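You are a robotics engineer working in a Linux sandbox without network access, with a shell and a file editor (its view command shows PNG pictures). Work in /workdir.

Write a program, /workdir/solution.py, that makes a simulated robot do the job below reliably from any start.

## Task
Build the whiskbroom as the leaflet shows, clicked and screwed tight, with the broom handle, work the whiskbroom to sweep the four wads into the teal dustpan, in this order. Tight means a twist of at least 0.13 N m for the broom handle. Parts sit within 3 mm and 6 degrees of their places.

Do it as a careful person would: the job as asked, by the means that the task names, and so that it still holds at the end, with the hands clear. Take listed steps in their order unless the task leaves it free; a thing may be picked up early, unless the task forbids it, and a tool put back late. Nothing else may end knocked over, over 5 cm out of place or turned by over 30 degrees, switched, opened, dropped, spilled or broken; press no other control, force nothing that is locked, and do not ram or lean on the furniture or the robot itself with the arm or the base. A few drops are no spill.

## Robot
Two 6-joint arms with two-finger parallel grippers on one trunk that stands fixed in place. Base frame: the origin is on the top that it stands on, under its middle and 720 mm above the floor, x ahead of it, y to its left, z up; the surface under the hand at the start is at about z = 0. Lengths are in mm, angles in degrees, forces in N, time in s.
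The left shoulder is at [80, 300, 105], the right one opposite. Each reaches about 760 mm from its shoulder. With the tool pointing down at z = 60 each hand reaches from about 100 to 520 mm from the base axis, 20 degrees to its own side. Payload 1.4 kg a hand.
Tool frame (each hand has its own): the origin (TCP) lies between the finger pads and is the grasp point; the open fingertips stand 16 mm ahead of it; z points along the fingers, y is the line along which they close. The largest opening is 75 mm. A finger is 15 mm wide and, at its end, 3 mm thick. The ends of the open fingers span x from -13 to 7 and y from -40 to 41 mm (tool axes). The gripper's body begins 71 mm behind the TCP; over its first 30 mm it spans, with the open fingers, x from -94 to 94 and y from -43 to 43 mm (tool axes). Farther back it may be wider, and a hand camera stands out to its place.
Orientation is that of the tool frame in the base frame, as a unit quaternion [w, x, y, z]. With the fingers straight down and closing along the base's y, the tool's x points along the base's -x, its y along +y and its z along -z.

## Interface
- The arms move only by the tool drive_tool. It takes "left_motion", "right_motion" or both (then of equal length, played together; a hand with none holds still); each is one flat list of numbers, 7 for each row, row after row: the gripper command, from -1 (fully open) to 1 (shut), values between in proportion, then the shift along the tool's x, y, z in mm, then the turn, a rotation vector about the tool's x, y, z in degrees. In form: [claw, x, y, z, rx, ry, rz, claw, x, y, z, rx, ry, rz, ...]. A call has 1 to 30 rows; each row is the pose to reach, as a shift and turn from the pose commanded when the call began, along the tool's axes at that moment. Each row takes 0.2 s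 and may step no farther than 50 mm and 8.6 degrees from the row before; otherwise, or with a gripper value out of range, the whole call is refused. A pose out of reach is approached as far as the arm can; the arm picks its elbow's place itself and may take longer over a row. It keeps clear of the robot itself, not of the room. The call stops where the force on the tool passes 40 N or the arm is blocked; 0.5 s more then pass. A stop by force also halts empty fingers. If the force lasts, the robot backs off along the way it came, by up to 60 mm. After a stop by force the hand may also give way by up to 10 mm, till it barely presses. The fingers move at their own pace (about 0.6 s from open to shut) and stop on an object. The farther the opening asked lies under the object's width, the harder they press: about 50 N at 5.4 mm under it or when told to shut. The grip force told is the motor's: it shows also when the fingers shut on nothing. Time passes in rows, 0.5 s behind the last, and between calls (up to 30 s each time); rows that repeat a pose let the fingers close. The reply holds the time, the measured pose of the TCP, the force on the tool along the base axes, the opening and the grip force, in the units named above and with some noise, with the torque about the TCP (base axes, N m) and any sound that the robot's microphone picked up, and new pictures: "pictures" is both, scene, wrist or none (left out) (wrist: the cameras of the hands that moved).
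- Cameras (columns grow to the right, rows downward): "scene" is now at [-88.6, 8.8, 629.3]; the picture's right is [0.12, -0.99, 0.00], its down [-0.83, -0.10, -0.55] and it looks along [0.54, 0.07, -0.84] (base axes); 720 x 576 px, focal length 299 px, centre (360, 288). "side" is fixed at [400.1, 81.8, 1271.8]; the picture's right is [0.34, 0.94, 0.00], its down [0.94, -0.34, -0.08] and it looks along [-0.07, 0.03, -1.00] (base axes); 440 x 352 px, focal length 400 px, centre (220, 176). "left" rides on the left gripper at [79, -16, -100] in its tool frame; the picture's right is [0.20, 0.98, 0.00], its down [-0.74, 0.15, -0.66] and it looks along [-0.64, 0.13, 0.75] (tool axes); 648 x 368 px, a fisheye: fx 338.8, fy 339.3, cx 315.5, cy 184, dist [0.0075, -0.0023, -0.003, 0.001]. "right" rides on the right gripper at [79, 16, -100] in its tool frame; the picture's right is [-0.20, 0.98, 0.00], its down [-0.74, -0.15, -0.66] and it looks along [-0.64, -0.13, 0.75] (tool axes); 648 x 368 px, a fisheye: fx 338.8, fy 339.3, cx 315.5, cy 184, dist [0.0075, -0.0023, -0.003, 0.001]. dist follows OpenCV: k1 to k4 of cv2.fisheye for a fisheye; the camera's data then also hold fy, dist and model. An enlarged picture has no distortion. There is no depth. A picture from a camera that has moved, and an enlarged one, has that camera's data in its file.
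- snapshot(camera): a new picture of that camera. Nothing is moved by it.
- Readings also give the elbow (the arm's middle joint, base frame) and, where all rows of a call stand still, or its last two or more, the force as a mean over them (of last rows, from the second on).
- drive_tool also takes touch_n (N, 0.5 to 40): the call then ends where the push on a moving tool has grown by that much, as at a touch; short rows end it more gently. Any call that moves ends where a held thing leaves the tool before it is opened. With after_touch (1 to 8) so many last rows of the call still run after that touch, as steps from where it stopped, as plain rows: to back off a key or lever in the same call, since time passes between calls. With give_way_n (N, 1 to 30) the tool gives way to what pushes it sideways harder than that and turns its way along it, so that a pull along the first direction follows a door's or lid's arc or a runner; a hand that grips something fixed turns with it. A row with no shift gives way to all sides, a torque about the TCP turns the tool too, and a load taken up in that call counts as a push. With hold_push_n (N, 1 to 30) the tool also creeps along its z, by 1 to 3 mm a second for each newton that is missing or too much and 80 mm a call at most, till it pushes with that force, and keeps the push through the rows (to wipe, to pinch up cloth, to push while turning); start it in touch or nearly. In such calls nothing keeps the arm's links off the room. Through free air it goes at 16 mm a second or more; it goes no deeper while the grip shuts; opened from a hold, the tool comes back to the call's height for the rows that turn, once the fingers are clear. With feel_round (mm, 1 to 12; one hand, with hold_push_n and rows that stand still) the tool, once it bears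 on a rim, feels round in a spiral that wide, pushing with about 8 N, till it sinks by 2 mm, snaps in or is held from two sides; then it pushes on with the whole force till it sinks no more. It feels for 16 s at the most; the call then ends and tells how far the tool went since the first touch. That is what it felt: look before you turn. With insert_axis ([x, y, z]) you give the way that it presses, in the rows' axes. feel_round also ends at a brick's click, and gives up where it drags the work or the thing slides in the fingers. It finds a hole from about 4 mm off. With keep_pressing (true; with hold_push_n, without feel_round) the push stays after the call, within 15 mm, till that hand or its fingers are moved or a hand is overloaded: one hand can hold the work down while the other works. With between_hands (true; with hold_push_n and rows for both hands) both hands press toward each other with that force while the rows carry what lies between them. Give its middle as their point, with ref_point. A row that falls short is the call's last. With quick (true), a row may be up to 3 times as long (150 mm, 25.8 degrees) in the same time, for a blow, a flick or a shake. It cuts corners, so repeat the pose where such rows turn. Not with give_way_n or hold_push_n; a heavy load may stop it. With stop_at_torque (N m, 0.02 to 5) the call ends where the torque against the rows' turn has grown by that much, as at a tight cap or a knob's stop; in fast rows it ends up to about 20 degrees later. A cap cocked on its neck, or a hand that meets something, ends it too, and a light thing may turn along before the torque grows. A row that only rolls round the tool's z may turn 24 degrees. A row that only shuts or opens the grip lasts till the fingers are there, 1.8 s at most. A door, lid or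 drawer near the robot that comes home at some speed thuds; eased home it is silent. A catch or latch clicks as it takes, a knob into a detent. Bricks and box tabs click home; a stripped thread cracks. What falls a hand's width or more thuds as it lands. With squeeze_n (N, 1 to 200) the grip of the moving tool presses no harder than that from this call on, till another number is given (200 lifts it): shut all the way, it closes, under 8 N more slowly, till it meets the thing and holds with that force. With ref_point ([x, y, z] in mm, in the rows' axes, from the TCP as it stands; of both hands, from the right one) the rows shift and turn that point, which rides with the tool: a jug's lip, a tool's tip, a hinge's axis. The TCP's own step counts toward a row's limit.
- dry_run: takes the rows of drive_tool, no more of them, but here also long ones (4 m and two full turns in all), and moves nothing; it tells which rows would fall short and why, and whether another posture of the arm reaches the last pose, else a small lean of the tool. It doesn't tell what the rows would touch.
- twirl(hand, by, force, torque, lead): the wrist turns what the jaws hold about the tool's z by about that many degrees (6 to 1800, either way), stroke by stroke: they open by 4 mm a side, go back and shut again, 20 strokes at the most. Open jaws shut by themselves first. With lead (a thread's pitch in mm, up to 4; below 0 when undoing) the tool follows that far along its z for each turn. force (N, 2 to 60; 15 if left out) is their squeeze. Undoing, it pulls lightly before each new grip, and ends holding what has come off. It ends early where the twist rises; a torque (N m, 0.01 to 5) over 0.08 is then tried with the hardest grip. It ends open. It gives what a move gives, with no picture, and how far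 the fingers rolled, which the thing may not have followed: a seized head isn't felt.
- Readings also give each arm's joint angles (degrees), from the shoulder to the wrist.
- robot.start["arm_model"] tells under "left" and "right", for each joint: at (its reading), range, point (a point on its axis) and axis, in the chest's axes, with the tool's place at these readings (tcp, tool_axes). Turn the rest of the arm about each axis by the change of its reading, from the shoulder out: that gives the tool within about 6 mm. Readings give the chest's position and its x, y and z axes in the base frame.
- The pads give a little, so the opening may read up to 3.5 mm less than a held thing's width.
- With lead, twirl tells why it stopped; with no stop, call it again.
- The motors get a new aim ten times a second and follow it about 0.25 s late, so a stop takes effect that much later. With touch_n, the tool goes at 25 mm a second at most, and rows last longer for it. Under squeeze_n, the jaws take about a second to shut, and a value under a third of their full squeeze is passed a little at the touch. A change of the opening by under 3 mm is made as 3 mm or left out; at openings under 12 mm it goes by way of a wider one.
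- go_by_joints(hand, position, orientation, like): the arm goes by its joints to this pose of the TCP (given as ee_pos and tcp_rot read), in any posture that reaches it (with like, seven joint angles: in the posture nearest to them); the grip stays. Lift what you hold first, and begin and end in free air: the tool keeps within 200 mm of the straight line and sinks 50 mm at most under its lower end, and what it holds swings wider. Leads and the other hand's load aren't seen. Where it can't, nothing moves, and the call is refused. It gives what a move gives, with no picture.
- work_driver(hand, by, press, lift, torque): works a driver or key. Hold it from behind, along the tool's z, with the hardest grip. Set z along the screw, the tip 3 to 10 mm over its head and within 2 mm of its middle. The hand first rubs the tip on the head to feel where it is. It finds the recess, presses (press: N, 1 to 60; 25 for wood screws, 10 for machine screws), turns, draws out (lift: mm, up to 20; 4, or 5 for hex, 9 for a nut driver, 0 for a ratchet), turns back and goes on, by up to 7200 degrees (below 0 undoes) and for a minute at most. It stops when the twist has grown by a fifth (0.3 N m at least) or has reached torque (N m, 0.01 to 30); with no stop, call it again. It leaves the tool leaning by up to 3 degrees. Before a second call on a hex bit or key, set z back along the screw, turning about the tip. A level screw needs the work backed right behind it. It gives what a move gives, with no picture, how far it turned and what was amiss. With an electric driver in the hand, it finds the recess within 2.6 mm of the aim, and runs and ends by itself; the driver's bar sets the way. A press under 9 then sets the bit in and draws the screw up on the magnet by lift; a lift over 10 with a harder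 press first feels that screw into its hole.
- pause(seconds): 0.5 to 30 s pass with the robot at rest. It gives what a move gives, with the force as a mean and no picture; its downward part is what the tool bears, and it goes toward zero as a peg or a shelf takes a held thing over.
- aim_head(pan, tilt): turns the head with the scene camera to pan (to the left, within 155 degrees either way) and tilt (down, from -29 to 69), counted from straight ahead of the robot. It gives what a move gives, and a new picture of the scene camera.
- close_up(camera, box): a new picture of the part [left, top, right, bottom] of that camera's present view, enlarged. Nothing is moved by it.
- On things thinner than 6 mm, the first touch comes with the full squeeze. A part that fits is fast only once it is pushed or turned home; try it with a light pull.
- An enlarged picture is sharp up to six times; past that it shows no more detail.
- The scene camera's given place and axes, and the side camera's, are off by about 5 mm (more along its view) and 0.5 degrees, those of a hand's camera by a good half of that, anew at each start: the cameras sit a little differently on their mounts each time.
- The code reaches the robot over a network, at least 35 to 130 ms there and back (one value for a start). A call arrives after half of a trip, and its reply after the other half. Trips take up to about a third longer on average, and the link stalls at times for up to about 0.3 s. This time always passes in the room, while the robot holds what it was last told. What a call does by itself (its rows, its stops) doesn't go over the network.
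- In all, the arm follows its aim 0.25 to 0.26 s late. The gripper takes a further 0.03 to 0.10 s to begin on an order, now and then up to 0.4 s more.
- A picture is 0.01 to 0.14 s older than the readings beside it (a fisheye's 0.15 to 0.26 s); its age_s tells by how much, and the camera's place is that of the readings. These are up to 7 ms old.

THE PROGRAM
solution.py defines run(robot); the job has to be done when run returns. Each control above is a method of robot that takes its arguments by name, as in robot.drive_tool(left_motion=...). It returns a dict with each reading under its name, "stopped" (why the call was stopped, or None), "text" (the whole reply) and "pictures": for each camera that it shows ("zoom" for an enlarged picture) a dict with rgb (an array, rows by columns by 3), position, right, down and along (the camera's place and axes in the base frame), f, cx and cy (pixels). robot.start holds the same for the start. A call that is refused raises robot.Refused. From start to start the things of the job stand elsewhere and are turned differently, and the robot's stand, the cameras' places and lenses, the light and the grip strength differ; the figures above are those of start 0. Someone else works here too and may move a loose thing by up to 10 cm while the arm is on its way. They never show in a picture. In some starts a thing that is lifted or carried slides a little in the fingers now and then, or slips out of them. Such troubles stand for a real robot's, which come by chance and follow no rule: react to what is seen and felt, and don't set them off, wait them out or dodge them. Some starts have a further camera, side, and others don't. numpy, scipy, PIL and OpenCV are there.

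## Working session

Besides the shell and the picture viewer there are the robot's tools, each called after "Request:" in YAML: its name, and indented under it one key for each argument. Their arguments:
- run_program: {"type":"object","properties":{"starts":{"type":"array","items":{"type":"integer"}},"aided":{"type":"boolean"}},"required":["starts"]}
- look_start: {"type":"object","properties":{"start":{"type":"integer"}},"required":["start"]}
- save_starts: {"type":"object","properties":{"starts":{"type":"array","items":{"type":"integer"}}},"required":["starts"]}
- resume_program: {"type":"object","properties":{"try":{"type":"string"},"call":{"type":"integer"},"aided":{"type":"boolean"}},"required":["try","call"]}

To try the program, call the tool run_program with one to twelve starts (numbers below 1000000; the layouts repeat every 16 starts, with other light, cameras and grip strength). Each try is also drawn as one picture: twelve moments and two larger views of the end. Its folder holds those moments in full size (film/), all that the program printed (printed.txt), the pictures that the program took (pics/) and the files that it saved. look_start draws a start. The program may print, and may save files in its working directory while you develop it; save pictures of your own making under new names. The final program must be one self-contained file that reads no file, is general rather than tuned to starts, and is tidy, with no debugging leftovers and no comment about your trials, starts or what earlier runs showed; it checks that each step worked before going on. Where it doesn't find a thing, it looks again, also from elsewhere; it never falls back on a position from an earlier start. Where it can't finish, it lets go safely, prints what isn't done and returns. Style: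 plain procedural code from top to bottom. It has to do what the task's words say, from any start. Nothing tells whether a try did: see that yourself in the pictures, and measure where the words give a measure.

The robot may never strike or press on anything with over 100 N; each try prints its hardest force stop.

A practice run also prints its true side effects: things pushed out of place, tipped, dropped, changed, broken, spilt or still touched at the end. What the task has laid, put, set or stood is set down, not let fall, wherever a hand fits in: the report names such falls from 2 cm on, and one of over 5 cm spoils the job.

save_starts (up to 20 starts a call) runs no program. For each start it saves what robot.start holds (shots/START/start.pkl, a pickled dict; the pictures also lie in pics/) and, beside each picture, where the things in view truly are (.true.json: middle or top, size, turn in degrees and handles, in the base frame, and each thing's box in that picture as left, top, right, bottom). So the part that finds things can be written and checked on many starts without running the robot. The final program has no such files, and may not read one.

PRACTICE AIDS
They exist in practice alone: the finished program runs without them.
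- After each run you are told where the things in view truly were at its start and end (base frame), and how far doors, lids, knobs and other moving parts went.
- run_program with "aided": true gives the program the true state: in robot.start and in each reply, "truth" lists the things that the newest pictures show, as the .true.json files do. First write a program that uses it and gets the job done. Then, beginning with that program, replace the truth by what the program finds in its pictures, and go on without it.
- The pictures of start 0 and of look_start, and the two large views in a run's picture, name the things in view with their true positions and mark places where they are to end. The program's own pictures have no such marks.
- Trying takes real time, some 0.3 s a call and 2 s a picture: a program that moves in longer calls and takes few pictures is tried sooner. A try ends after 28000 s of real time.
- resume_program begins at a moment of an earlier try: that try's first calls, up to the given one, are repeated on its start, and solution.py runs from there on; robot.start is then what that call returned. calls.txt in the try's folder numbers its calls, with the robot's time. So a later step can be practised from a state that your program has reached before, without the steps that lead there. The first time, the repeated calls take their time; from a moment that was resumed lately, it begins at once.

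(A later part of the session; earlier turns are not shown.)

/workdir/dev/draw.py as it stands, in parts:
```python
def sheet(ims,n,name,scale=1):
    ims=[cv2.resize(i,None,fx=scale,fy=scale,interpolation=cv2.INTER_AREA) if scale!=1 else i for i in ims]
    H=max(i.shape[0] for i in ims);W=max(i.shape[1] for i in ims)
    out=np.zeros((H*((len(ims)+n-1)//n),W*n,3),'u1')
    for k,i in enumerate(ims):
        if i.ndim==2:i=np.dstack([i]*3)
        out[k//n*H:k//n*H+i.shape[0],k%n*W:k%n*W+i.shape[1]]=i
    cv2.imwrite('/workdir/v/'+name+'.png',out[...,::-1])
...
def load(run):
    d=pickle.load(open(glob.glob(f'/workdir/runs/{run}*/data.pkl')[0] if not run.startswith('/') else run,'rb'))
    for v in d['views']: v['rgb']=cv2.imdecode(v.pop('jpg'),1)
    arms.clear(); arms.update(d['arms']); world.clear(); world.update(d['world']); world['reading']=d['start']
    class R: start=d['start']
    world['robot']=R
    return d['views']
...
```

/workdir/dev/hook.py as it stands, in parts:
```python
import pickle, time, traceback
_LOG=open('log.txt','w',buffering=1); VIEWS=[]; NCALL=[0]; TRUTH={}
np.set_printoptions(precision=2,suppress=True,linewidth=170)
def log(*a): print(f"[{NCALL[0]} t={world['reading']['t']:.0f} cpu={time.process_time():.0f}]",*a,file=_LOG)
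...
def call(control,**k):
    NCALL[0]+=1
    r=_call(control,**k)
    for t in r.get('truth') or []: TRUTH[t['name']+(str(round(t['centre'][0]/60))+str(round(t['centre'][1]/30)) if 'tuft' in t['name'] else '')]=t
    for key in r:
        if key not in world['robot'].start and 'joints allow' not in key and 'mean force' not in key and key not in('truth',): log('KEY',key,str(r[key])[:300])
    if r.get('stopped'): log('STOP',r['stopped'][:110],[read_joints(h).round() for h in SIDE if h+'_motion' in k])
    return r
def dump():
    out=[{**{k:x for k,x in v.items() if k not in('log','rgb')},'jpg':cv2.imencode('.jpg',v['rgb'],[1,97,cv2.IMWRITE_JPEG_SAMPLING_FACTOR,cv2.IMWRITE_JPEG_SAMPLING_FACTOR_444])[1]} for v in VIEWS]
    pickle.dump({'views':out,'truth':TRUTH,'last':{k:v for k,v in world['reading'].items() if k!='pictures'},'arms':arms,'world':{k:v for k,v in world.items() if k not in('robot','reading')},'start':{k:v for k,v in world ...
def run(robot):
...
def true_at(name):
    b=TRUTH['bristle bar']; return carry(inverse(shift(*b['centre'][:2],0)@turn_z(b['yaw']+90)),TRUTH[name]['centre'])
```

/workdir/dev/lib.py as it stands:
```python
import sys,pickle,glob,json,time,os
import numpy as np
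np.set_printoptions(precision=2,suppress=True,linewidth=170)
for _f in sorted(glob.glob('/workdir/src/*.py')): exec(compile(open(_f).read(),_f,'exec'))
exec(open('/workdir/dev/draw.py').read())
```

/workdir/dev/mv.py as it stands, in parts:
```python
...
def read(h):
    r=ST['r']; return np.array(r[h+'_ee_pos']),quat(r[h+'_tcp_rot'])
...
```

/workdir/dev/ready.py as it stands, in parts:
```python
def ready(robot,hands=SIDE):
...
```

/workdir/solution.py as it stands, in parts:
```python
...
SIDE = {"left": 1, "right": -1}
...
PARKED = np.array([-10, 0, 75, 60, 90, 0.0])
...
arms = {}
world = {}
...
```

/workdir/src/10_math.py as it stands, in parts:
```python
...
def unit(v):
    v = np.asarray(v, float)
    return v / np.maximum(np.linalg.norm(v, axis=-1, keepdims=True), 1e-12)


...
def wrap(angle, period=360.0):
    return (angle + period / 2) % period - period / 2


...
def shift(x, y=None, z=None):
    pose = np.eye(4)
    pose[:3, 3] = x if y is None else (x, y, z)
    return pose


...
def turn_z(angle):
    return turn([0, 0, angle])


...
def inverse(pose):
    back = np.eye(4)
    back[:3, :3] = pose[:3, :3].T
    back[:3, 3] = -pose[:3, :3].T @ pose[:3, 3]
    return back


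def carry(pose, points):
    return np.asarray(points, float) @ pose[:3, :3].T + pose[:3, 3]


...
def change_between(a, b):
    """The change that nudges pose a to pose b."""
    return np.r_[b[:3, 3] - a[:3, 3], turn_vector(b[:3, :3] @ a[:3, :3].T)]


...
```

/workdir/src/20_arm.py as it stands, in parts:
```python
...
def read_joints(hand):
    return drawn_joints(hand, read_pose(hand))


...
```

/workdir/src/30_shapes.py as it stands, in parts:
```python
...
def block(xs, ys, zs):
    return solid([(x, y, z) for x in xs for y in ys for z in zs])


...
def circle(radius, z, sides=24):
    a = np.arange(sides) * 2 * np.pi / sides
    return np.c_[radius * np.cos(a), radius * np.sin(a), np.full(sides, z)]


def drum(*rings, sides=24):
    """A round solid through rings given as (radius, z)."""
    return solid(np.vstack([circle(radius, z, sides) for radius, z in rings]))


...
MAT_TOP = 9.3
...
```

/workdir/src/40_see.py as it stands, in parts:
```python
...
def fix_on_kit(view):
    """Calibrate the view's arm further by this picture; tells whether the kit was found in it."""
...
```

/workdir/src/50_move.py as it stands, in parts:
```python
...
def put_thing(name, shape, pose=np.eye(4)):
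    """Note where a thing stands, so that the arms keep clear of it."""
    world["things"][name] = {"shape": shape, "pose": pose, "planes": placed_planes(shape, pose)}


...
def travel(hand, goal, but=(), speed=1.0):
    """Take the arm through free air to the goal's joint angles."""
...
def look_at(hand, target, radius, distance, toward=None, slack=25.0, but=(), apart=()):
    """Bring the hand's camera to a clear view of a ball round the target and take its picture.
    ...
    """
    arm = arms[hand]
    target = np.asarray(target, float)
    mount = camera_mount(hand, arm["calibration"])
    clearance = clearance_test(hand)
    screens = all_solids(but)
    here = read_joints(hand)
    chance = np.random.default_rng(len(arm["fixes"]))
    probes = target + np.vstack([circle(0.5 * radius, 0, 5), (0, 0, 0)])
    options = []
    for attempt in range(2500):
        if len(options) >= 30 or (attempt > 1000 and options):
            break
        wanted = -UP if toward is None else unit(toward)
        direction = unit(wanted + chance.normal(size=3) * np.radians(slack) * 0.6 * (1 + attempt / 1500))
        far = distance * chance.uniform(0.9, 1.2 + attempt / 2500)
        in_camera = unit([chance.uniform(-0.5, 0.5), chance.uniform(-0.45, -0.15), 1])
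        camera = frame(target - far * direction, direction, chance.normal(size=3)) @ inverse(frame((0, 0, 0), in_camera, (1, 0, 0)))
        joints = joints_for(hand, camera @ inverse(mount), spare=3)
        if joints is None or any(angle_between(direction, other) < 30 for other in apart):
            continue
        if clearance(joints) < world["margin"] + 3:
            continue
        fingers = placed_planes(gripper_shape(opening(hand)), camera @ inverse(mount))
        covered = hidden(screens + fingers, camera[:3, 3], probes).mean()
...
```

View /workdir/v/a.png

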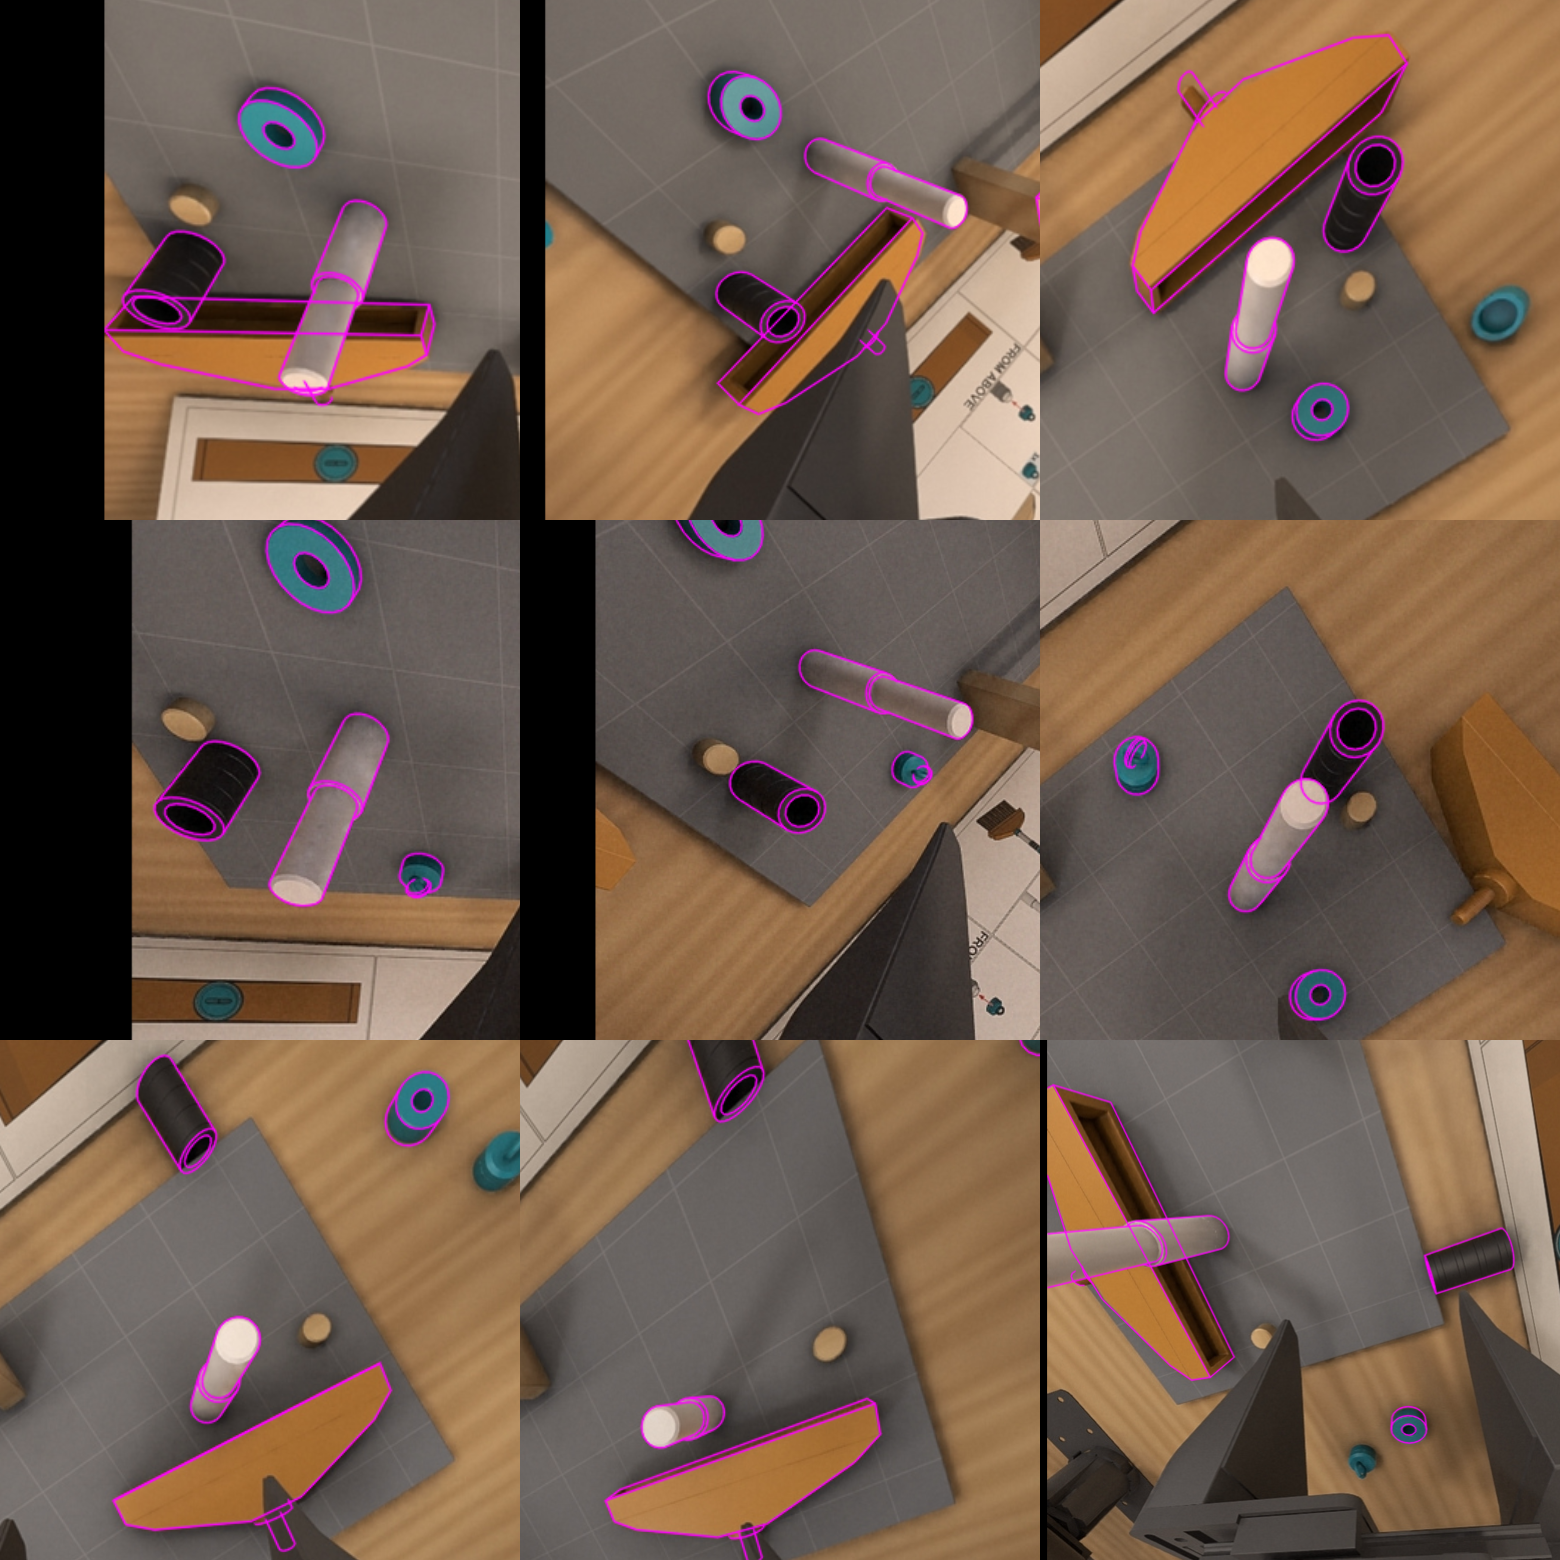

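```bash
cd /workdir && cat > dev/t24.py <<'EOF'
exec(open('dev/lib.py').read())
for L in range(16):
    T={}
    for n in (L,L+16,L+32):
        for f in glob.glob(f'shots/{n}/pics/*.true.json'):
            for t in json.load(open(f))['things']: T.setdefault(t['name'],t)
    b=T['bristle bar']; K=inverse(shift(*b['centre'][:2],0)@turn_z(b['yaw']+90))
    def f(n):
        if n not in T: return '-'
        t=T[n]; return '%4.0f %4.0f %4.0f'%(*carry(K,t['centre'])[:2],wrap(t['yaw']-b['yaw']-90))
    print('%2d'%L,'kit',b['centre'][:2],b['yaw']+90,'| leaf',f('whiskbroom leaflet'),'| shirt',f('small yellow t-shirt') if 'small yellow t-shirt' in T else [f(n) for n in T if 'shirt' in n],'| pan',f('teal dustpan'),'|',[tuple(int(x) for x in carry(K,t['centre'])[:2]) for n,t in T.items() if 'wad' in n])
    if L==3: print([t for n,t in T.items() if 'leaflet' in n or 'shirt' in n or 'wad' in n]); print(list(T))
EOF
python3 dev/t24.py
```

```text
Traceback (most recent call last):
  File "/workdir/dev/t24.py", line 11, in <module>
    print('%2d'%L,'kit',b['centre'][:2],b['yaw']+90,'| leaf',f('whiskbroom leaflet'),'| shirt',f('small yellow t-shirt') if 'small yellow t-shirt' in T else [f(n) for n in T if 'shirt' in n],'| pan',f('teal dustpan'),'|',[tuple(int(x) for x in carry(K,t['centre'])[:2]) for n,t in T.items() if 'wad' in n])
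                                                                                               ~^^^^^^^^^^^^^^^^^^^^^^^^
  File "/workdir/dev/t24.py", line 10, in f
    t=T[n]; return '%4.0f %4.0f %4.0f'%(*carry(K,t['centre'])[:2],wrap(t['yaw']-b['yaw']-90))
                                                                       ~^^^^^^^
KeyError: 'yaw'
```

```bash
cd /workdir && sed -i "s/wrap(t\['yaw'\]/wrap(t.get('yaw',np.nan)/" dev/t24.py && python3 dev/t24.py
```

```text
 0 kit [395.0, 41.0] -2.0 | leaf  212 -179  -86 | shirt  204  195  nan | pan   76  577  -91 | [(-104, 393)]
 1 kit [392.0, 36.0] 1.0 | leaf - | shirt  217  189  nan | pan  130  460  179 | [(-44, 410), (-121, 403)]
 2 kit [365.0, 40.0] 0.0 | leaf  188 -200  -90 | shirt  191  189  nan | pan  101  440  176 | [(-92, 384)]
 3 kit [432.0, 39.0] -1.0 | leaf - | shirt [] | pan  116  512   98 | [(-75, 411), (-150, 396), (-145, 470)]
[{'name': 'orange tissue wad', 'centre': [364.0, 452.0, 13.0], 'size': [36.0, 31.0, 27.0], 'yaw': 167.0, 'tilt': 21, 'foot_top_z': [-8.0, 34.0], 'box': [104, 172, 112, 178]}, {'name': 'red tissue wad', 'centre': [288.0, 438.0, 13.0], 'size': [36.0, 31.0, 27.0], 'yaw': 27.0, 'tilt': 4, 'foot_top_z': [-2.0, 28.0]}, {'name': 'green tissue wad', 'centre': [295.0, 512.0, 13.0], 'size': [36.0, 31.0, 27.0], 'yaw': 8.0, 'tilt': 1, 'foot_top_z': [0.0, 27.0], 'box': [78, 194, 90, 205]}]
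['bristle bar', 'broom collar', 'grip sleeve', 'bristle tuft', 'broom shoulder', 'broom handle', 'hanging cap', 'teal dustpan', 'orange tissue wad', 'red tissue wad', 'green tissue wad']
 4 kit [448.0, 29.0] 7.0 | leaf - | shirt [] | pan  182  403  177 | [(-5, 440), (-103, 424), (-101, 493)]
 5 kit [415.0, 40.0] 0.0 | leaf  157 -194  -88 | shirt [] | pan  103  440  173 | [(-102, 399), (-172, 392)]
 6 kit [402.0, 38.0] 1.0 | leaf  195 -229  -92 | shirt [] | pan  137  483 -166 | [(-56, 408), (-148, 384)]
 7 kit [415.0, 40.0] 0.0 | leaf - | shirt  191  189  nan | pan  103  454  165 | [(-89, 400), (-164, 403)]
 8 kit [465.0, 40.0] 0.0 | leaf - | shirt [] | pan  106  473  163 | [(-91, 407), (-159, 420), (-89, 469)]
 9 kit [415.0, 40.0] 0.0 | leaf - | shirt  191  189  nan | pan  103  439  178 | [(-99, 403), (-182, 388)]
10 kit [408.0, 56.0] 1.0 | leaf - | shirt  201  170  nan | pan  118  452  165 | [(-74, 368), (-166, 388)]
11 kit [448.0, -8.0] -3.0 | leaf - | shirt [] | pan  106  440 -174 | [(-92, 409), (-179, 413), (-99, 478)]
12 kit [366.0, 36.0] -4.0 | leaf  248 -158  -86 | shirt  226  209  nan | pan  131  500 -172 | [(-96, 406)]
13 kit [465.0, -10.0] 0.0 | leaf - | shirt [] | pan   62  517  -85 | [(-89, 401), (-169, 399), (-102, 487)]
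14 kit [444.0, 14.0] 4.0 | leaf - | shirt [] | pan  151  420  178 | [(-46, 383), (-141, 369), (-42, 447)]
15 kit [415.0, 40.0] 0.0 | leaf  158 -164  -90 | shirt  191  189  nan | pan  109  436  173 | [(-89, 407)]
```

```bash
cd /workdir && python3 - <<'EOF'
p='/workdir/src/50_move.py'; s=open(p).read()
s=s.replace('''    probes = target + np.vstack([circle(0.5 * radius, 0, 5), (0, 0, 0)])
''','''    probes = target + np.vstack([circle(0.7 * radius, 0, 12), circle(0.35 * radius, 0, 6), (0, 0, 0)])
    sideways = max(0.05, 0.7 - radius / distance)
''').replace("in_camera = unit([chance.uniform(-0.5, 0.5), chance.uniform(-0.45, -0.15), 1])","in_camera = unit([chance.uniform(-sideways, sideways), chance.uniform(-0.5, -0.2), 1])")
open(p,'w').write(s)
p='/workdir/dev/hook.py'; s=open(p).read()
s=s.replace('''    if r.get('stopped'): log(''','''    for line in r.get('text','').split('\\n'):
        if control!='close_up' and not line.startswith(('t:','left_','right_','chest','head','left ','right ')) and line.strip() and line[:25] not in SEEN:
            log('TEXT',line[:200])
            if 'sound' not in line and 'click' not in line: SEEN.add(line[:25])
    if control=='drive_tool':
        for h in SIDE:
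            if h+'_motion' in k: FORCES.append((h,NCALL[0],arms[h]['aim'].copy(),k[h+'_motion'][-7:],read_joints(h),r[h+'_force'],r[h+'_moment'],r.get('stopped')))
    if r.get('stopped'): log(''').replace("TRUTH={}","TRUTH={}; SEEN=set(); FORCES=[]").replace("{'views':out,","{'views':out,'forces':FORCES,")
s=s.replace("if k not in('log','rgb')}","if k not in('log','rgb','tones','warmth')}")
open(p,'w').write(s)
EOF
cat > dev/e6.py <<'EOF'
def experiment(robot):
    ready(robot); world['margin']=25
    put_thing('peg',[drum((8.5,0),(8.5,12))],shift(-95,-265,MAT_TOP))
    for d in ((.3,.1,-1),(.1,-.6,-1),(.7,.5,-1)):
        try: v=look_at('right',(-50,-270,12),250,330,d,slack=15,but=['loose','leaflet'])
        except Trouble as e: log(e); continue
        v['tag']='parts'; pred=v['camera']; log(fix_on_kit(v),round(v['share'],2),change_between(pred,v['camera']),v['camera'][:3,3],v['state'][0].round())
    travel('right',PARKED)
    put_thing('pan',[block((-220,330),(320,700),(0,80))])
    for d in ((.3,0,-1),(.6,.6,-1),(.7,-.4,-1)):
        try: v=look_at('left',(10,480,12),280,360,d,slack=15,but=['pan','room'])
        except Trouble as e: log(e); continue
        v['tag']='pan'; pred=v['camera']; log(fix_on_kit(v),round(v['share'],2),change_between(pred,v['camera']),v['camera'][:3,3],v['state'][0].round())
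    if TRUTH['teal dustpan']['yaw'] in (97,-93,-180,180,179,176):
        c=true_at('teal dustpan')
        for d in ((0,0,-1),(1,0,-.5),(.3,1,-.6),(.6,-1,-.7)):
            try: v=look_at('left',c,170,240,d,slack=15,but=['pan','room']); v['tag']='pan close'
            except Trouble as e: log(e); continue
    call('snapshot',camera='scene')
EOF
./mk e6 && echo ok
```

```text
ok
```

Request:
run_program:
  starts: [0,1,2,3,4,5,6,7]
  aided: true

```text
start 0: the program ran to its end; ended at 133 s after 77 calls; force stops 0; side effects: none; picture: runs/015_start0/film.png
truly, at the start (base frame, mm): bristle bar middle [395.0, 41.0, 95.0], turned -92.0 degrees; broom collar middle [467.0, -158.0, 6.0], turned -95.0 degrees; grip sleeve middle [232.0, -142.0, 33.0], turned 127.0 degrees; bristle tuft middle [362.0, 317.0, 58.0], turned -92.0 degrees; bristle tuft middle [361.0, 257.0, 58.0], turned -92.0 degrees; bristle tuft middle [359.0, 197.0, 58.0], turned -92.0 degrees; bristle tuft middle [252.0, 320.0, 58.0], turned -92.0 degrees; bristle tuft middle [251.0, 260.0, 58.0], turned -92.0 degrees; bristle tuft middle [249.0, 200.0, 58.0], turned -92.0 degrees; broom shoulder middle [374.0, -171.0, 47.0], turned -92.0 degrees; broom handle middle [294.0, -146.0, 67.0], turned -92.0 degrees; hanging cap middle [268.0, -225.0, 22.0], turned 65.0 degrees; teal dustpan middle [491.0, 615.0, 32.0], turned -93.0 degrees; orange tissue wad middle [304.0, 438.0, 13.0], turned 167.0 degrees; small yellow t-shirt middle [606.0, 229.0, 32.0], its own corners (two of the hem, then the upper outer ends) [[527.0, 225.0, 1.0], [599.0, 233.0, 1.0], [655.0, 131.0, 1.0], [551.0, 306.0, 1.0]], the middle of its top edge [690.0, 206.0, 5.0], 21% lying open; whiskbroom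 leaflet middle [601.0, -145.0, 133.0], turned -88.0 degrees
truly, at the end (base frame, mm): bristle bar middle [395.0, 41.0, 95.0], turned -92.0 degrees; broom collar middle [467.0, -158.0, 6.0], turned -95.0 degrees; grip sleeve middle [232.0, -142.0, 33.0], turned 127.0 degrees; bristle tuft middle [362.0, 317.0, 58.0], turned -92.0 degrees; bristle tuft middle [361.0, 257.0, 58.0], turned -92.0 degrees; bristle tuft middle [359.0, 197.0, 58.0], turned -92.0 degrees; bristle tuft middle [252.0, 320.0, 58.0], turned -92.0 degrees; bristle tuft middle [251.0, 260.0, 58.0], turned -92.0 degrees; bristle tuft middle [249.0, 200.0, 58.0], turned -92.0 degrees; broom shoulder middle [374.0, -171.0, 47.0], turned -92.0 degrees; broom handle middle [294.0, -146.0, 67.0], turned -92.0 degrees; hanging cap middle [268.0, -225.0, 22.0], turned 65.0 degrees; teal dustpan middle [491.0, 615.0, 32.0], turned -93.0 degrees; purple tissue wad middle [323.0, 533.0, 14.0], turned -7.0 degrees; green tissue wad middle [241.0, 523.0, 13.0], turned 1.0 degrees; orange tissue wad middle [304.0, 438.0, 13.0], turned 167.0 degrees

start 1: the program ran to its end; ended at 137 s after 75 calls; force stops 0; side effects: none; picture: runs/015_start1/film.png
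truly, at the start (base frame, mm): bristle bar middle [392.0, 36.0, 95.0], turned -89.0 degrees; broom collar middle [246.0, -154.0, 15.0], turned -104.0 degrees; grip sleeve middle [458.0, -228.0, 24.0], turned -178.0 degrees; bristle tuft middle [348.0, 311.0, 58.0], turned -89.0 degrees; bristle tuft middle [349.0, 251.0, 58.0], turned -89.0 degrees; bristle tuft middle [350.0, 191.0, 58.0], turned -89.0 degrees; bristle tuft middle [238.0, 309.0, 58.0], turned -89.0 degrees; bristle tuft middle [239.0, 249.0, 58.0], turned -89.0 degrees; bristle tuft middle [240.0, 189.0, 58.0], turned -89.0 degrees; broom shoulder middle [381.0, -177.0, 47.0], turned -89.0 degrees; broom handle middle [300.0, -155.0, 67.0], turned -89.0 degrees; hanging cap middle [253.0, -307.0, 13.0], turned -16.0 degrees; teal dustpan middle [514.0, 498.0, 32.0], turned -180.0 degrees; orange tissue wad middle [340.0, 446.0, 13.0], turned 157.0 degrees; red tissue wad middle [263.0, 437.0, 13.0], turned 15.0 degrees; small yellow t-shirt middle [606.0, 229.0, 32.0], its own corners (two of the hem, then the upper outer ends) [[527.0, 225.0, 1.0], [599.0, 233.0, 1.0], [655.0, 131.0, 1.0], [551.0, 306.0, 1.0]], the middle of its top edge [690.0, 206.0, 5.0], 21% lying open
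truly, at the end (base frame, mm): bristle bar middle [392.0, 36.0, 95.0], turned -89.0 degrees; broom collar middle [246.0, -154.0, 15.0], turned -104.0 degrees; grip sleeve middle [458.0, -228.0, 24.0], turned -178.0 degrees; bristle tuft middle [348.0, 311.0, 58.0], turned -89.0 degrees; bristle tuft middle [349.0, 251.0, 58.0], turned -89.0 degrees; bristle tuft middle [350.0, 191.0, 58.0], turned -89.0 degrees; bristle tuft middle [238.0, 309.0, 58.0], turned -89.0 degrees; bristle tuft middle [239.0, 249.0, 58.0], turned -89.0 degrees; bristle tuft middle [240.0, 189.0, 58.0], turned -89.0 degrees; broom shoulder middle [381.0, -177.0, 47.0], turned -89.0 degrees; broom handle middle [300.0, -155.0, 67.0], turned -89.0 degrees; hanging cap middle [253.0, -307.0, 13.0], turned -16.0 degrees; teal dustpan middle [514.0, 498.0, 32.0], turned -180.0 degrees; purple tissue wad middle [316.0, 536.0, 14.0], turned 20.0 degrees; orange tissue wad middle [340.0, 446.0, 13.0], turned 157.0 degrees; red tissue wad middle [263.0, 437.0, 13.0], turned 15.0 degrees

start 2: the program ran to its end; ended at 139 s after 75 calls; force stops 0; side effects: none; picture: runs/015_start2/film.png
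truly, at the start (base frame, mm): bristle bar middle [365.0, 40.0, 95.0], turned -90.0 degrees; broom collar middle [418.0, -165.0, 6.0], turned -141.0 degrees; grip sleeve middle [197.0, -178.0, 33.0], turned -138.0 degrees; bristle tuft middle [325.0, 315.0, 58.0], turned -90.0 degrees; bristle tuft middle [325.0, 255.0, 58.0], turned -90.0 degrees; bristle tuft middle [325.0, 195.0, 58.0], turned -90.0 degrees; bristle tuft middle [215.0, 315.0, 58.0], turned -90.0 degrees; bristle tuft middle [215.0, 255.0, 58.0], turned -90.0 degrees; bristle tuft middle [215.0, 195.0, 58.0], turned -90.0 degrees; broom shoulder middle [350.0, -173.0, 47.0], turned -90.0 degrees; broom handle middle [270.0, -150.0, 67.0], turned -90.0 degrees; hanging cap middle [335.0, -289.0, 13.0], turned -55.0 degrees; teal dustpan middle [466.0, 480.0, 32.0], turned 176.0 degrees; small yellow t-shirt middle [556.0, 229.0, 32.0], its own corners (two of the hem, then the upper outer ends) [[477.0, 225.0, 1.0], [549.0, 233.0, 1.0], [605.0, 131.0, 1.0], [501.0, 306.0, 1.0]], the middle of its top edge [640.0, 206.0, 5.0], 21% lying open; whiskbroom leaflet middle [553.0, -160.0, 133.0], turned -90.0 degrees; orange tissue wad middle [273.0, 424.0, 13.0], turned 143.0 degrees
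truly, at the end (base frame, mm): bristle bar middle [365.0, 40.0, 95.0], turned -90.0 degrees; broom collar middle [418.0, -165.0, 6.0], turned -141.0 degrees; grip sleeve middle [197.0, -178.0, 33.0], turned -138.0 degrees; bristle tuft middle [325.0, 315.0, 58.0], turned -90.0 degrees; bristle tuft middle [325.0, 255.0, 58.0], turned -90.0 degrees; bristle tuft middle [325.0, 195.0, 58.0], turned -90.0 degrees; bristle tuft middle [215.0, 315.0, 58.0], turned -90.0 degrees; bristle tuft middle [215.0, 255.0, 58.0], turned -90.0 degrees; bristle tuft middle [215.0, 195.0, 58.0], turned -90.0 degrees; broom shoulder middle [350.0, -173.0, 47.0], turned -90.0 degrees; broom handle middle [270.0, -150.0, 67.0], turned -90.0 degrees; hanging cap middle [335.0, -289.0, 13.0], turned -55.0 degrees; teal dustpan middle [466.0, 480.0, 32.0], turned 176.0 degrees; purple tissue wad middle [266.0, 515.0, 14.0], turned 6.0 degrees; orange tissue wad middle [273.0, 424.0, 13.0], turned 143.0 degrees; green tissue wad middle [186.0, 529.0, 13.0], turned -2.0 degrees

start 3: the program ran to its end; ended at 137 s after 79 calls; force stops 0; side effects: none; picture: runs/015_start3/film.png
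truly, at the start (base frame, mm): bristle bar middle [432.0, 39.0, 95.0], turned -91.0 degrees; broom collar middle [286.0, -171.0, 15.0], turned -57.0 degrees; grip sleeve middle [365.0, -240.0, 33.0], turned 150.0 degrees; bristle tuft middle [397.0, 314.0, 58.0], turned -91.0 degrees; bristle tuft middle [396.0, 254.0, 58.0], turned -91.0 degrees; bristle tuft middle [395.0, 194.0, 58.0], turned -91.0 degrees; bristle tuft middle [288.0, 317.0, 58.0], turned -91.0 degrees; bristle tuft middle [286.0, 257.0, 58.0], turned -91.0 degrees; bristle tuft middle [285.0, 197.0, 58.0], turned -91.0 degrees; broom shoulder middle [435.0, -205.0, 23.0], turned 94.0 degrees; broom handle middle [333.0, -149.0, 67.0], turned -91.0 degrees; hanging cap middle [276.0, -287.0, 9.0], turned -160.0 degrees; teal dustpan middle [557.0, 549.0, 32.0], turned 97.0 degrees; orange tissue wad middle [364.0, 452.0, 13.0], turned 167.0 degrees; red tissue wad middle [288.0, 438.0, 13.0], turned 27.0 degrees; green tissue wad middle [295.0, 512.0, 13.0], turned 8.0 degrees
truly, at the end (base frame, mm): bristle bar middle [432.0, 39.0, 95.0], turned -91.0 degrees; broom collar middle [286.0, -171.0, 15.0], turned -57.0 degrees; grip sleeve middle [365.0, -240.0, 33.0], turned 150.0 degrees; bristle tuft middle [397.0, 314.0, 58.0], turned -91.0 degrees; bristle tuft middle [396.0, 254.0, 58.0], turned -91.0 degrees; bristle tuft middle [395.0, 194.0, 58.0], turned -91.0 degrees; bristle tuft middle [288.0, 317.0, 58.0], turned -91.0 degrees; bristle tuft middle [286.0, 257.0, 58.0], turned -91.0 degrees; bristle tuft middle [285.0, 197.0, 58.0], turned -91.0 degrees; broom shoulder middle [435.0, -205.0, 23.0], turned 94.0 degrees; broom handle middle [333.0, -149.0, 67.0], turned -91.0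 degrees; hanging cap middle [276.0, -287.0, 9.0], turned -160.0 degrees; teal dustpan middle [557.0, 549.0, 32.0], turned 97.0 degrees; purple tissue wad middle [392.0, 540.0, 14.0], turned 5.0 degrees; orange tissue wad middle [364.0, 452.0, 13.0], turned 167.0 degrees; green tissue wad middle [295.0, 512.0, 13.0], turned 8.0 degrees

start 4: the program ran to its end; ended at 104 s after 64 calls; force stops 0; side effects: none; picture: runs/015_start4/film.png
truly, at the start (base frame, mm): bristle bar middle [448.0, 29.0, 95.0], turned -83.0 degrees; broom collar middle [506.0, -135.0, 12.0], turned -100.0 degrees; grip sleeve middle [300.0, -188.0, 33.0], turned 61.0 degrees; bristle tuft middle [374.0, 297.0, 58.0], turned -83.0 degrees; bristle tuft middle [382.0, 238.0, 58.0], turned -83.0 degrees; bristle tuft middle [389.0, 178.0, 58.0], turned -83.0 degrees; bristle tuft middle [265.0, 283.0, 58.0], turned -83.0 degrees; bristle tuft middle [272.0, 224.0, 58.0], turned -83.0 degrees; bristle tuft middle [280.0, 164.0, 58.0], turned -83.0 degrees; broom shoulder middle [460.0, -184.0, 47.0], turned -83.0 degrees; broom handle middle [378.0, -171.0, 67.0], turned -83.0 degrees; hanging cap middle [394.0, -270.0, 22.0], turned -22.0 degrees; teal dustpan middle [580.0, 451.0, 32.0], turned -176.0 degrees; orange tissue wad middle [389.0, 466.0, 13.0], turned 171.0 degrees; red tissue wad middle [294.0, 438.0, 13.0], turned -17.0 degrees; green tissue wad middle [287.0, 506.0, 13.0], turned 2.0 degrees
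truly, at the end (base frame, mm): bristle bar middle [448.0, 29.0, 95.0], turned -83.0 degrees; broom collar middle [506.0, -135.0, 12.0], turned -100.0 degrees; grip sleeve middle [300.0, -188.0, 33.0], turned 61.0 degrees; bristle tuft middle [374.0, 297.0, 58.0], turned -83.0 degrees; bristle tuft middle [382.0, 238.0, 58.0], turned -83.0 degrees; bristle tuft middle [389.0, 178.0, 58.0], turned -83.0 degrees; bristle tuft middle [265.0, 283.0, 58.0], turned -83.0 degrees; bristle tuft middle [272.0, 224.0, 58.0], turned -83.0 degrees; bristle tuft middle [280.0, 164.0, 58.0], turned -83.0 degrees; broom shoulder middle [460.0, -184.0, 47.0], turned -83.0 degrees; broom handle middle [378.0, -171.0, 67.0], turned -83.0 degrees; hanging cap middle [394.0, -270.0, 22.0], turned -22.0 degrees; teal dustpan middle [580.0, 451.0, 32.0], turned -176.0 degrees; green tissue wad middle [287.0, 506.0, 13.0], turned 2.0 degrees; red tissue wad middle [294.0, 438.0, 13.0], turned -17.0 degrees; purple tissue wad middle [393.0, 535.0, 14.0], turned 19.0 degrees

start 5: the program ran to its end; ended at 118 s after 66 calls; force stops 0; side effects: none; picture: runs/015_start5/film.png
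truly, at the start (base frame, mm): bristle bar middle [415.0, 40.0, 95.0], turned -90.0 degrees; broom collar middle [279.0, -319.0, 6.0], turned -38.0 degrees; grip sleeve middle [293.0, -205.0, 33.0], turned -38.0 degrees; bristle tuft middle [375.0, 315.0, 58.0], turned -90.0 degrees; bristle tuft middle [375.0, 255.0, 58.0], turned -90.0 degrees; bristle tuft middle [375.0, 195.0, 58.0], turned -90.0 degrees; bristle tuft middle [265.0, 315.0, 58.0], turned -90.0 degrees; bristle tuft middle [265.0, 255.0, 58.0], turned -90.0 degrees; bristle tuft middle [265.0, 195.0, 58.0], turned -90.0 degrees; broom shoulder middle [392.0, -272.0, 22.0], turned -101.0 degrees; broom handle middle [320.0, -150.0, 67.0], turned -90.0 degrees; hanging cap middle [231.0, -193.0, 22.0], turned -112.0 degrees; teal dustpan middle [518.0, 480.0, 32.0], turned 173.0 degrees; orange tissue wad middle [313.0, 439.0, 13.0], turned 169.0 degrees; whiskbroom leaflet middle [572.0, -154.0, 133.0], turned -88.0 degrees; red tissue wad middle [243.0, 432.0, 13.0], turned 4.0 degrees
truly, at the end (base frame, mm): bristle bar middle [415.0, 40.0, 95.0], turned -90.0 degrees; broom collar middle [279.0, -319.0, 6.0], turned -38.0 degrees; grip sleeve middle [293.0, -205.0, 33.0], turned -38.0 degrees; bristle tuft middle [375.0, 315.0, 58.0], turned -90.0 degrees; bristle tuft middle [375.0, 255.0, 58.0], turned -90.0 degrees; bristle tuft middle [375.0, 195.0, 58.0], turned -90.0 degrees; bristle tuft middle [265.0, 315.0, 58.0], turned -90.0 degrees; bristle tuft middle [265.0, 255.0, 58.0], turned -90.0 degrees; bristle tuft middle [265.0, 195.0, 58.0], turned -90.0 degrees; broom shoulder middle [392.0, -272.0, 22.0], turned -101.0 degrees; broom handle middle [320.0, -150.0, 67.0], turned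 -90.0 degrees; hanging cap middle [231.0, -193.0, 22.0], turned -112.0 degrees; teal dustpan middle [518.0, 480.0, 32.0], turned 173.0 degrees; purple tissue wad middle [314.0, 530.0, 14.0], turned 1.0 degrees; green tissue wad middle [254.0, 498.0, 13.0], turned 13.0 degrees; red tissue wad middle [243.0, 432.0, 13.0], turned 4.0 degrees

start 6: the program ran to its end; ended at 115 s after 64 calls; force stops 0; side effects: none; picture: runs/015_start6/film.png
truly, at the start (base frame, mm): bristle bar middle [402.0, 38.0, 95.0], turned -89.0 degrees; broom collar middle [236.0, -156.0, 15.0], turned -89.0 degrees; grip sleeve middle [340.0, -225.0, 33.0], turned -168.0 degrees; bristle tuft middle [357.0, 312.0, 58.0], turned -89.0 degrees; bristle tuft middle [358.0, 252.0, 58.0], turned -89.0 degrees; bristle tuft middle [359.0, 192.0, 58.0], turned -89.0 degrees; bristle tuft middle [247.0, 310.0, 58.0], turned -89.0 degrees; bristle tuft middle [248.0, 250.0, 58.0], turned -89.0 degrees; bristle tuft middle [249.0, 190.0, 58.0], turned -89.0 degrees; broom shoulder middle [235.0, -283.0, 15.0], turned -169.0 degrees; broom handle middle [311.0, -154.0, 67.0], turned -89.0 degrees; hanging cap middle [406.0, -138.0, 22.0], turned -139.0 degrees; teal dustpan middle [531.0, 523.0, 32.0], turned -165.0 degrees; orange tissue wad middle [338.0, 445.0, 13.0], turned 174.0 degrees; red tissue wad middle [247.0, 420.0, 13.0], turned 9.0 degrees; whiskbroom leaflet middle [601.0, -188.0, 133.0], turned -91.0 degrees
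truly, at the end (base frame, mm): bristle bar middle [402.0, 38.0, 95.0], turned -89.0 degrees; broom collar middle [236.0, -156.0, 15.0], turned -89.0 degrees; grip sleeve middle [340.0, -225.0, 33.0], turned -168.0 degrees; bristle tuft middle [357.0, 312.0, 58.0], turned -89.0 degrees; bristle tuft middle [358.0, 252.0, 58.0], turned -89.0 degrees; bristle tuft middle [359.0, 192.0, 58.0], turned -89.0 degrees; bristle tuft middle [247.0, 310.0, 58.0], turned -89.0 degrees; bristle tuft middle [248.0, 250.0, 58.0], turned -89.0 degrees; bristle tuft middle [249.0, 190.0, 58.0], turned -89.0 degrees; broom shoulder middle [235.0, -283.0, 15.0], turned -169.0 degrees; broom handle middle [311.0, -154.0, 67.0], turned -89.0 degrees; hanging cap middle [406.0, -138.0, 22.0], turned -139.0 degrees; teal dustpan middle [531.0, 523.0, 32.0], turned -165.0 degrees; green tissue wad middle [250.0, 524.0, 13.0], turned -5.0 degrees; purple tissue wad middle [337.0, 527.0, 14.0], turned -17.0 degrees; red tissue wad middle [247.0, 420.0, 13.0], turned 9.0 degrees

start 7: the program ran to its end; ended at 117 s after 64 calls; force stops 0; side effects: none; picture: runs/015_start7/film.png
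truly, at the start (base frame, mm): bristle bar middle [415.0, 40.0, 95.0], turned -90.0 degrees; broom collar middle [420.0, -303.0, 6.0], turned -69.0 degrees; grip sleeve middle [226.0, -138.0, 33.0], turned -157.0 degrees; bristle tuft middle [375.0, 315.0, 58.0], turned -90.0 degrees; bristle tuft middle [375.0, 255.0, 58.0], turned -90.0 degrees; bristle tuft middle [375.0, 195.0, 58.0], turned -90.0 degrees; bristle tuft middle [265.0, 315.0, 58.0], turned -90.0 degrees; bristle tuft middle [265.0, 255.0, 58.0], turned -90.0 degrees; bristle tuft middle [265.0, 195.0, 58.0], turned -90.0 degrees; broom shoulder middle [400.0, -173.0, 47.0], turned -90.0 degrees; broom handle middle [320.0, -150.0, 67.0], turned -90.0 degrees; hanging cap middle [304.0, -274.0, 17.0], turned -15.0 degrees; teal dustpan middle [518.0, 494.0, 32.0], turned 165.0 degrees; orange tissue wad middle [326.0, 440.0, 13.0], turned 163.0 degrees; small yellow t-shirt middle [606.0, 229.0, 32.0], its own corners (two of the hem, then the upper outer ends) [[527.0, 225.0, 1.0], [599.0, 233.0, 1.0], [655.0, 131.0, 1.0], [551.0, 306.0, 1.0]], the middle of its top edge [690.0, 206.0, 5.0], 21% lying open; red tissue wad middle [251.0, 443.0, 13.0], turned 13.0 degrees
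truly, at the end (base frame, mm): bristle bar middle [415.0, 40.0, 95.0], turned -90.0 degrees; broom collar middle [420.0, -303.0, 6.0], turned -69.0 degrees; grip sleeve middle [226.0, -138.0, 33.0], turned -157.0 degrees; bristle tuft middle [375.0, 315.0, 58.0], turned -90.0 degrees; bristle tuft middle [375.0, 255.0, 58.0], turned -90.0 degrees; bristle tuft middle [375.0, 195.0, 58.0], turned -90.0 degrees; bristle tuft middle [265.0, 315.0, 58.0], turned -90.0 degrees; bristle tuft middle [265.0, 255.0, 58.0], turned -90.0 degrees; bristle tuft middle [265.0, 195.0, 58.0], turned -90.0 degrees; broom shoulder middle [400.0, -173.0, 47.0], turned -90.0 degrees; broom handle middle [320.0, -150.0, 67.0], turned -90.0 degrees; hanging cap middle [304.0, -274.0, 17.0], turned -15.0 degrees; teal dustpan middle [518.0, 494.0, 32.0], turned 165.0 degrees; green tissue wad middle [242.0, 524.0, 13.0], turned 21.0 degrees; purple tissue wad middle [327.0, 509.0, 14.0], turned -5.0 degrees; red tissue wad middle [251.0, 443.0, 13.0], turned 13.0 degrees
```

```bash
cd /workdir && cat runs/015_start{3,6}/log.txt | cut -c1-190; cat > dev/t25.py <<'EOF'
exec(open('dev/lib.py').read())
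ims=[]
for r in ['015_start3','015_start6']:
    V=load(r); ims+=[v['rgb'] for v in V if v.get('tag') in ('parts','pan')]
sheet(ims,3,'a',0.7)
ims=[]
for r in ['015_start3','015_start1','015_start0']:
    V=load(r); ims+=[v['rgb'] for v in V if v.get('tag') in ('pan close',)]
sheet(ims,4,'b',0.7)
EOF
python3 dev/t25.py
```

```text
[6 t=8 cpu=1] KEY 0.89 times; it has an f, cx and cy of its own 
[10 t=14 cpu=2] KEY 0.89 times; it has an f, cx and cy of its own 
[14 t=20 cpu=3] KEY 0.89 times; it has an f, cx and cy of its own 
[17 t=26 cpu=4] KEY 0.89 times; it has an f, cx and cy of its own 
[21 t=33 cpu=4] KEY 0.89 times; it has an f, cx and cy of its own 
[25 t=38 cpu=5] KEY 0.89 times; it has an f, cx and cy of its own 
[25 t=38 cpu=5] left [0.73, 0.73, 0.76, 0.8, 0.78, 0.82] 6
[29 t=48 cpu=5] KEY 0.89 times; it has an f, cx and cy of its own 
[32 t=53 cpu=6] KEY 0.89 times; it has an f, cx and cy of its own 
[35 t=58 cpu=7] KEY 0.89 times; it has an f, cx and cy of its own 
[38 t=63 cpu=8] KEY 0.89 times; it has an f, cx and cy of its own 
[41 t=70 cpu=9] KEY 0.89 times; it has an f, cx and cy of its own 
[44 t=74 cpu=9] KEY 0.89 times; it has an f, cx and cy of its own 
[44 t=74 cpu=9] right [0.74, 0.8, 0.54, 0.62, 0.77, 0.69] 6
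[48 t=84 cpu=9] KEY 1.11 times; it has an f, cx and cy of its own 
[48 t=84 cpu=9] False 0.0 [0. 0. 0. 0. 0. 0.] [-198.32 -247.37  305.27] [ -7. -16. 102.  75.  75.  48.]
[51 t=88 cpu=10] KEY 1.04 times; it has an f, cx and cy of its own 
[51 t=88 cpu=10] False 0.0 [0. 0. 0. 0. 0. 0.] [ -90.39 -173.54  304.99] [ 9. -1. 89. 84. 89. 95.]
[54 t=94 cpu=10] KEY 1.09 times; it has an f, cx and cy of its own 
[54 t=94 cpu=10] True 0.88 [-1.37  1.65  0.17 -0.18  0.07 -0.11] [-232.9  -383.14  256.53] [ -8. -14. 101.  76.  71. -31.]
[58 t=103 cpu=11] KEY 1.09 times; it has an f, cx and cy of its own 
[58 t=103 cpu=11] True 0.92 [ 0.6   0.38 -1.89 -0.26  0.42 -0.07] [-121.52  464.02  347.46] [-64.   1.  97.  65.  51.  89.]
[61 t=108 cpu=11] KEY 1.13 times; it has an f, cx and cy of its own 
[61 t=108 cpu=11] False 0.0 [0. 0. 0. 0. 0. 0.] [-137.15  302.61  309.22] [-39. -11.  94.  65.  84.  53.]
[64 t=113 cpu=11] KEY 1.02 times; it has an f, cx and cy of its own 
[64 t=113 cpu=11] False 0.0 [0. 0. 0. 0. 0. 0.] [-187.71  504.    290.74] [-78.   3. 114.  58.  40.  86.]
[68 t=118 cpu=12] KEY 1.19 times; it has an f, cx and cy of its own 
[71 t=126 cpu=12] KEY 1.19 times; it has an f, cx and cy of its own 
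[75 t=132 cpu=13] KEY 1.25 times; it has an f, cx and cy of its own 
[78 t=137 cpu=13] KEY 1.39 times; it has an f, cx and cy of its own 
[79 t=137 cpu=13] KEY taken 
[79 t=137 cpu=13] TEXT taken
[5 t=7 cpu=1] KEY 0.89 times; it has an f, cx and cy of its own 
[8 t=11 cpu=2] KEY 0.89 times; it has an f, cx and cy of its own 
[12 t=17 cpu=3] KEY 0.89 times; it has an f, cx and cy of its own 
[15 t=24 cpu=4] KEY 0.89 times; it has an f, cx and cy of its own 
[18 t=30 cpu=4] KEY 0.89 times; it has an f, cx and cy of its own 
[21 t=33 cpu=5] KEY 0.89 times; it has an f, cx and cy of its own 
[21 t=33 cpu=5] left [0.73, 0.78, 0.87, 0.84, 0.78, 0.81] 6
[25 t=43 cpu=5] KEY 0.89 times; it has an f, cx and cy of its own 
[28 t=48 cpu=6] KEY 0.89 times; it has an f, cx and cy of its own 
[32 t=54 cpu=7] KEY 0.89 times; it has an f, cx and cy of its own 
[36 t=60 cpu=8] KEY 0.89 times; it has an f, cx and cy of its own 
[39 t=67 cpu=9] KEY 0.89 times; it has an f, cx and cy of its own 
[43 t=71 cpu=9] KEY 0.89 times; it has an f, cx and cy of its own 
[43 t=71 cpu=9] right [0.75, 0.86, 0.76, 0.74, 0.75, 0.72] 6
[47 t=83 cpu=10] KEY 1.12 times; it has an f, cx and cy of its own 
[47 t=83 cpu=10] False 0.0 [0. 0. 0. 0. 0. 0.] [-206.59 -307.45  304.31] [ 64. -26. 117.  81. 123. -55.]
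[50 t=91 cpu=10] KEY 1.04 times; it has an f, cx and cy of its own 
[50 t=91 cpu=10] False 0.0 [0. 0. 0. 0. 0. 0.] [ -91.25 -175.31  302.95] [ 9. -4. 91. 85. 93. 93.]
[53 t=96 cpu=10] KEY 1.09 times; it has an f, cx and cy of its own 
[53 t=96 cpu=10] True 0.76 [-1.67  1.77  1.02 -0.15  0.14 -0.28] [-234.72 -381.56  256.48] [ -7. -17. 102.  78.  74. -31.]
[57 t=105 cpu=11] KEY 1.11 times; it has an f, cx and cy of its own 
[57 t=105 cpu=11] True 0.91 [-0.68 -0.12 -0.58 -0.26  0.18 -0.07] [-150.69  465.57  343.76] [-81.  -6. 104.  72.  48.  72.]
[60 t=110 cpu=11] KEY 1.14 times; it has an f, cx and cy of its own 
[60 t=110 cpu=11] False 0.0 [0. 0. 0. 0. 0. 0.] [-139.37  299.76  309.44] [-46. -21. 100.  68.  82.  46.]
[63 t=115 cpu=11] KEY 1.02 times; it has an f, cx and cy of its own 
[63 t=115 cpu=12] False 0.0 [0. 0. 0. 0. 0. 0.] [-188.85  504.8   289.11] [-90.   1. 114.  68.  41.  68.]
[64 t=115 cpu=12] KEY taken 
[64 t=115 cpu=12] TEXT taken
```

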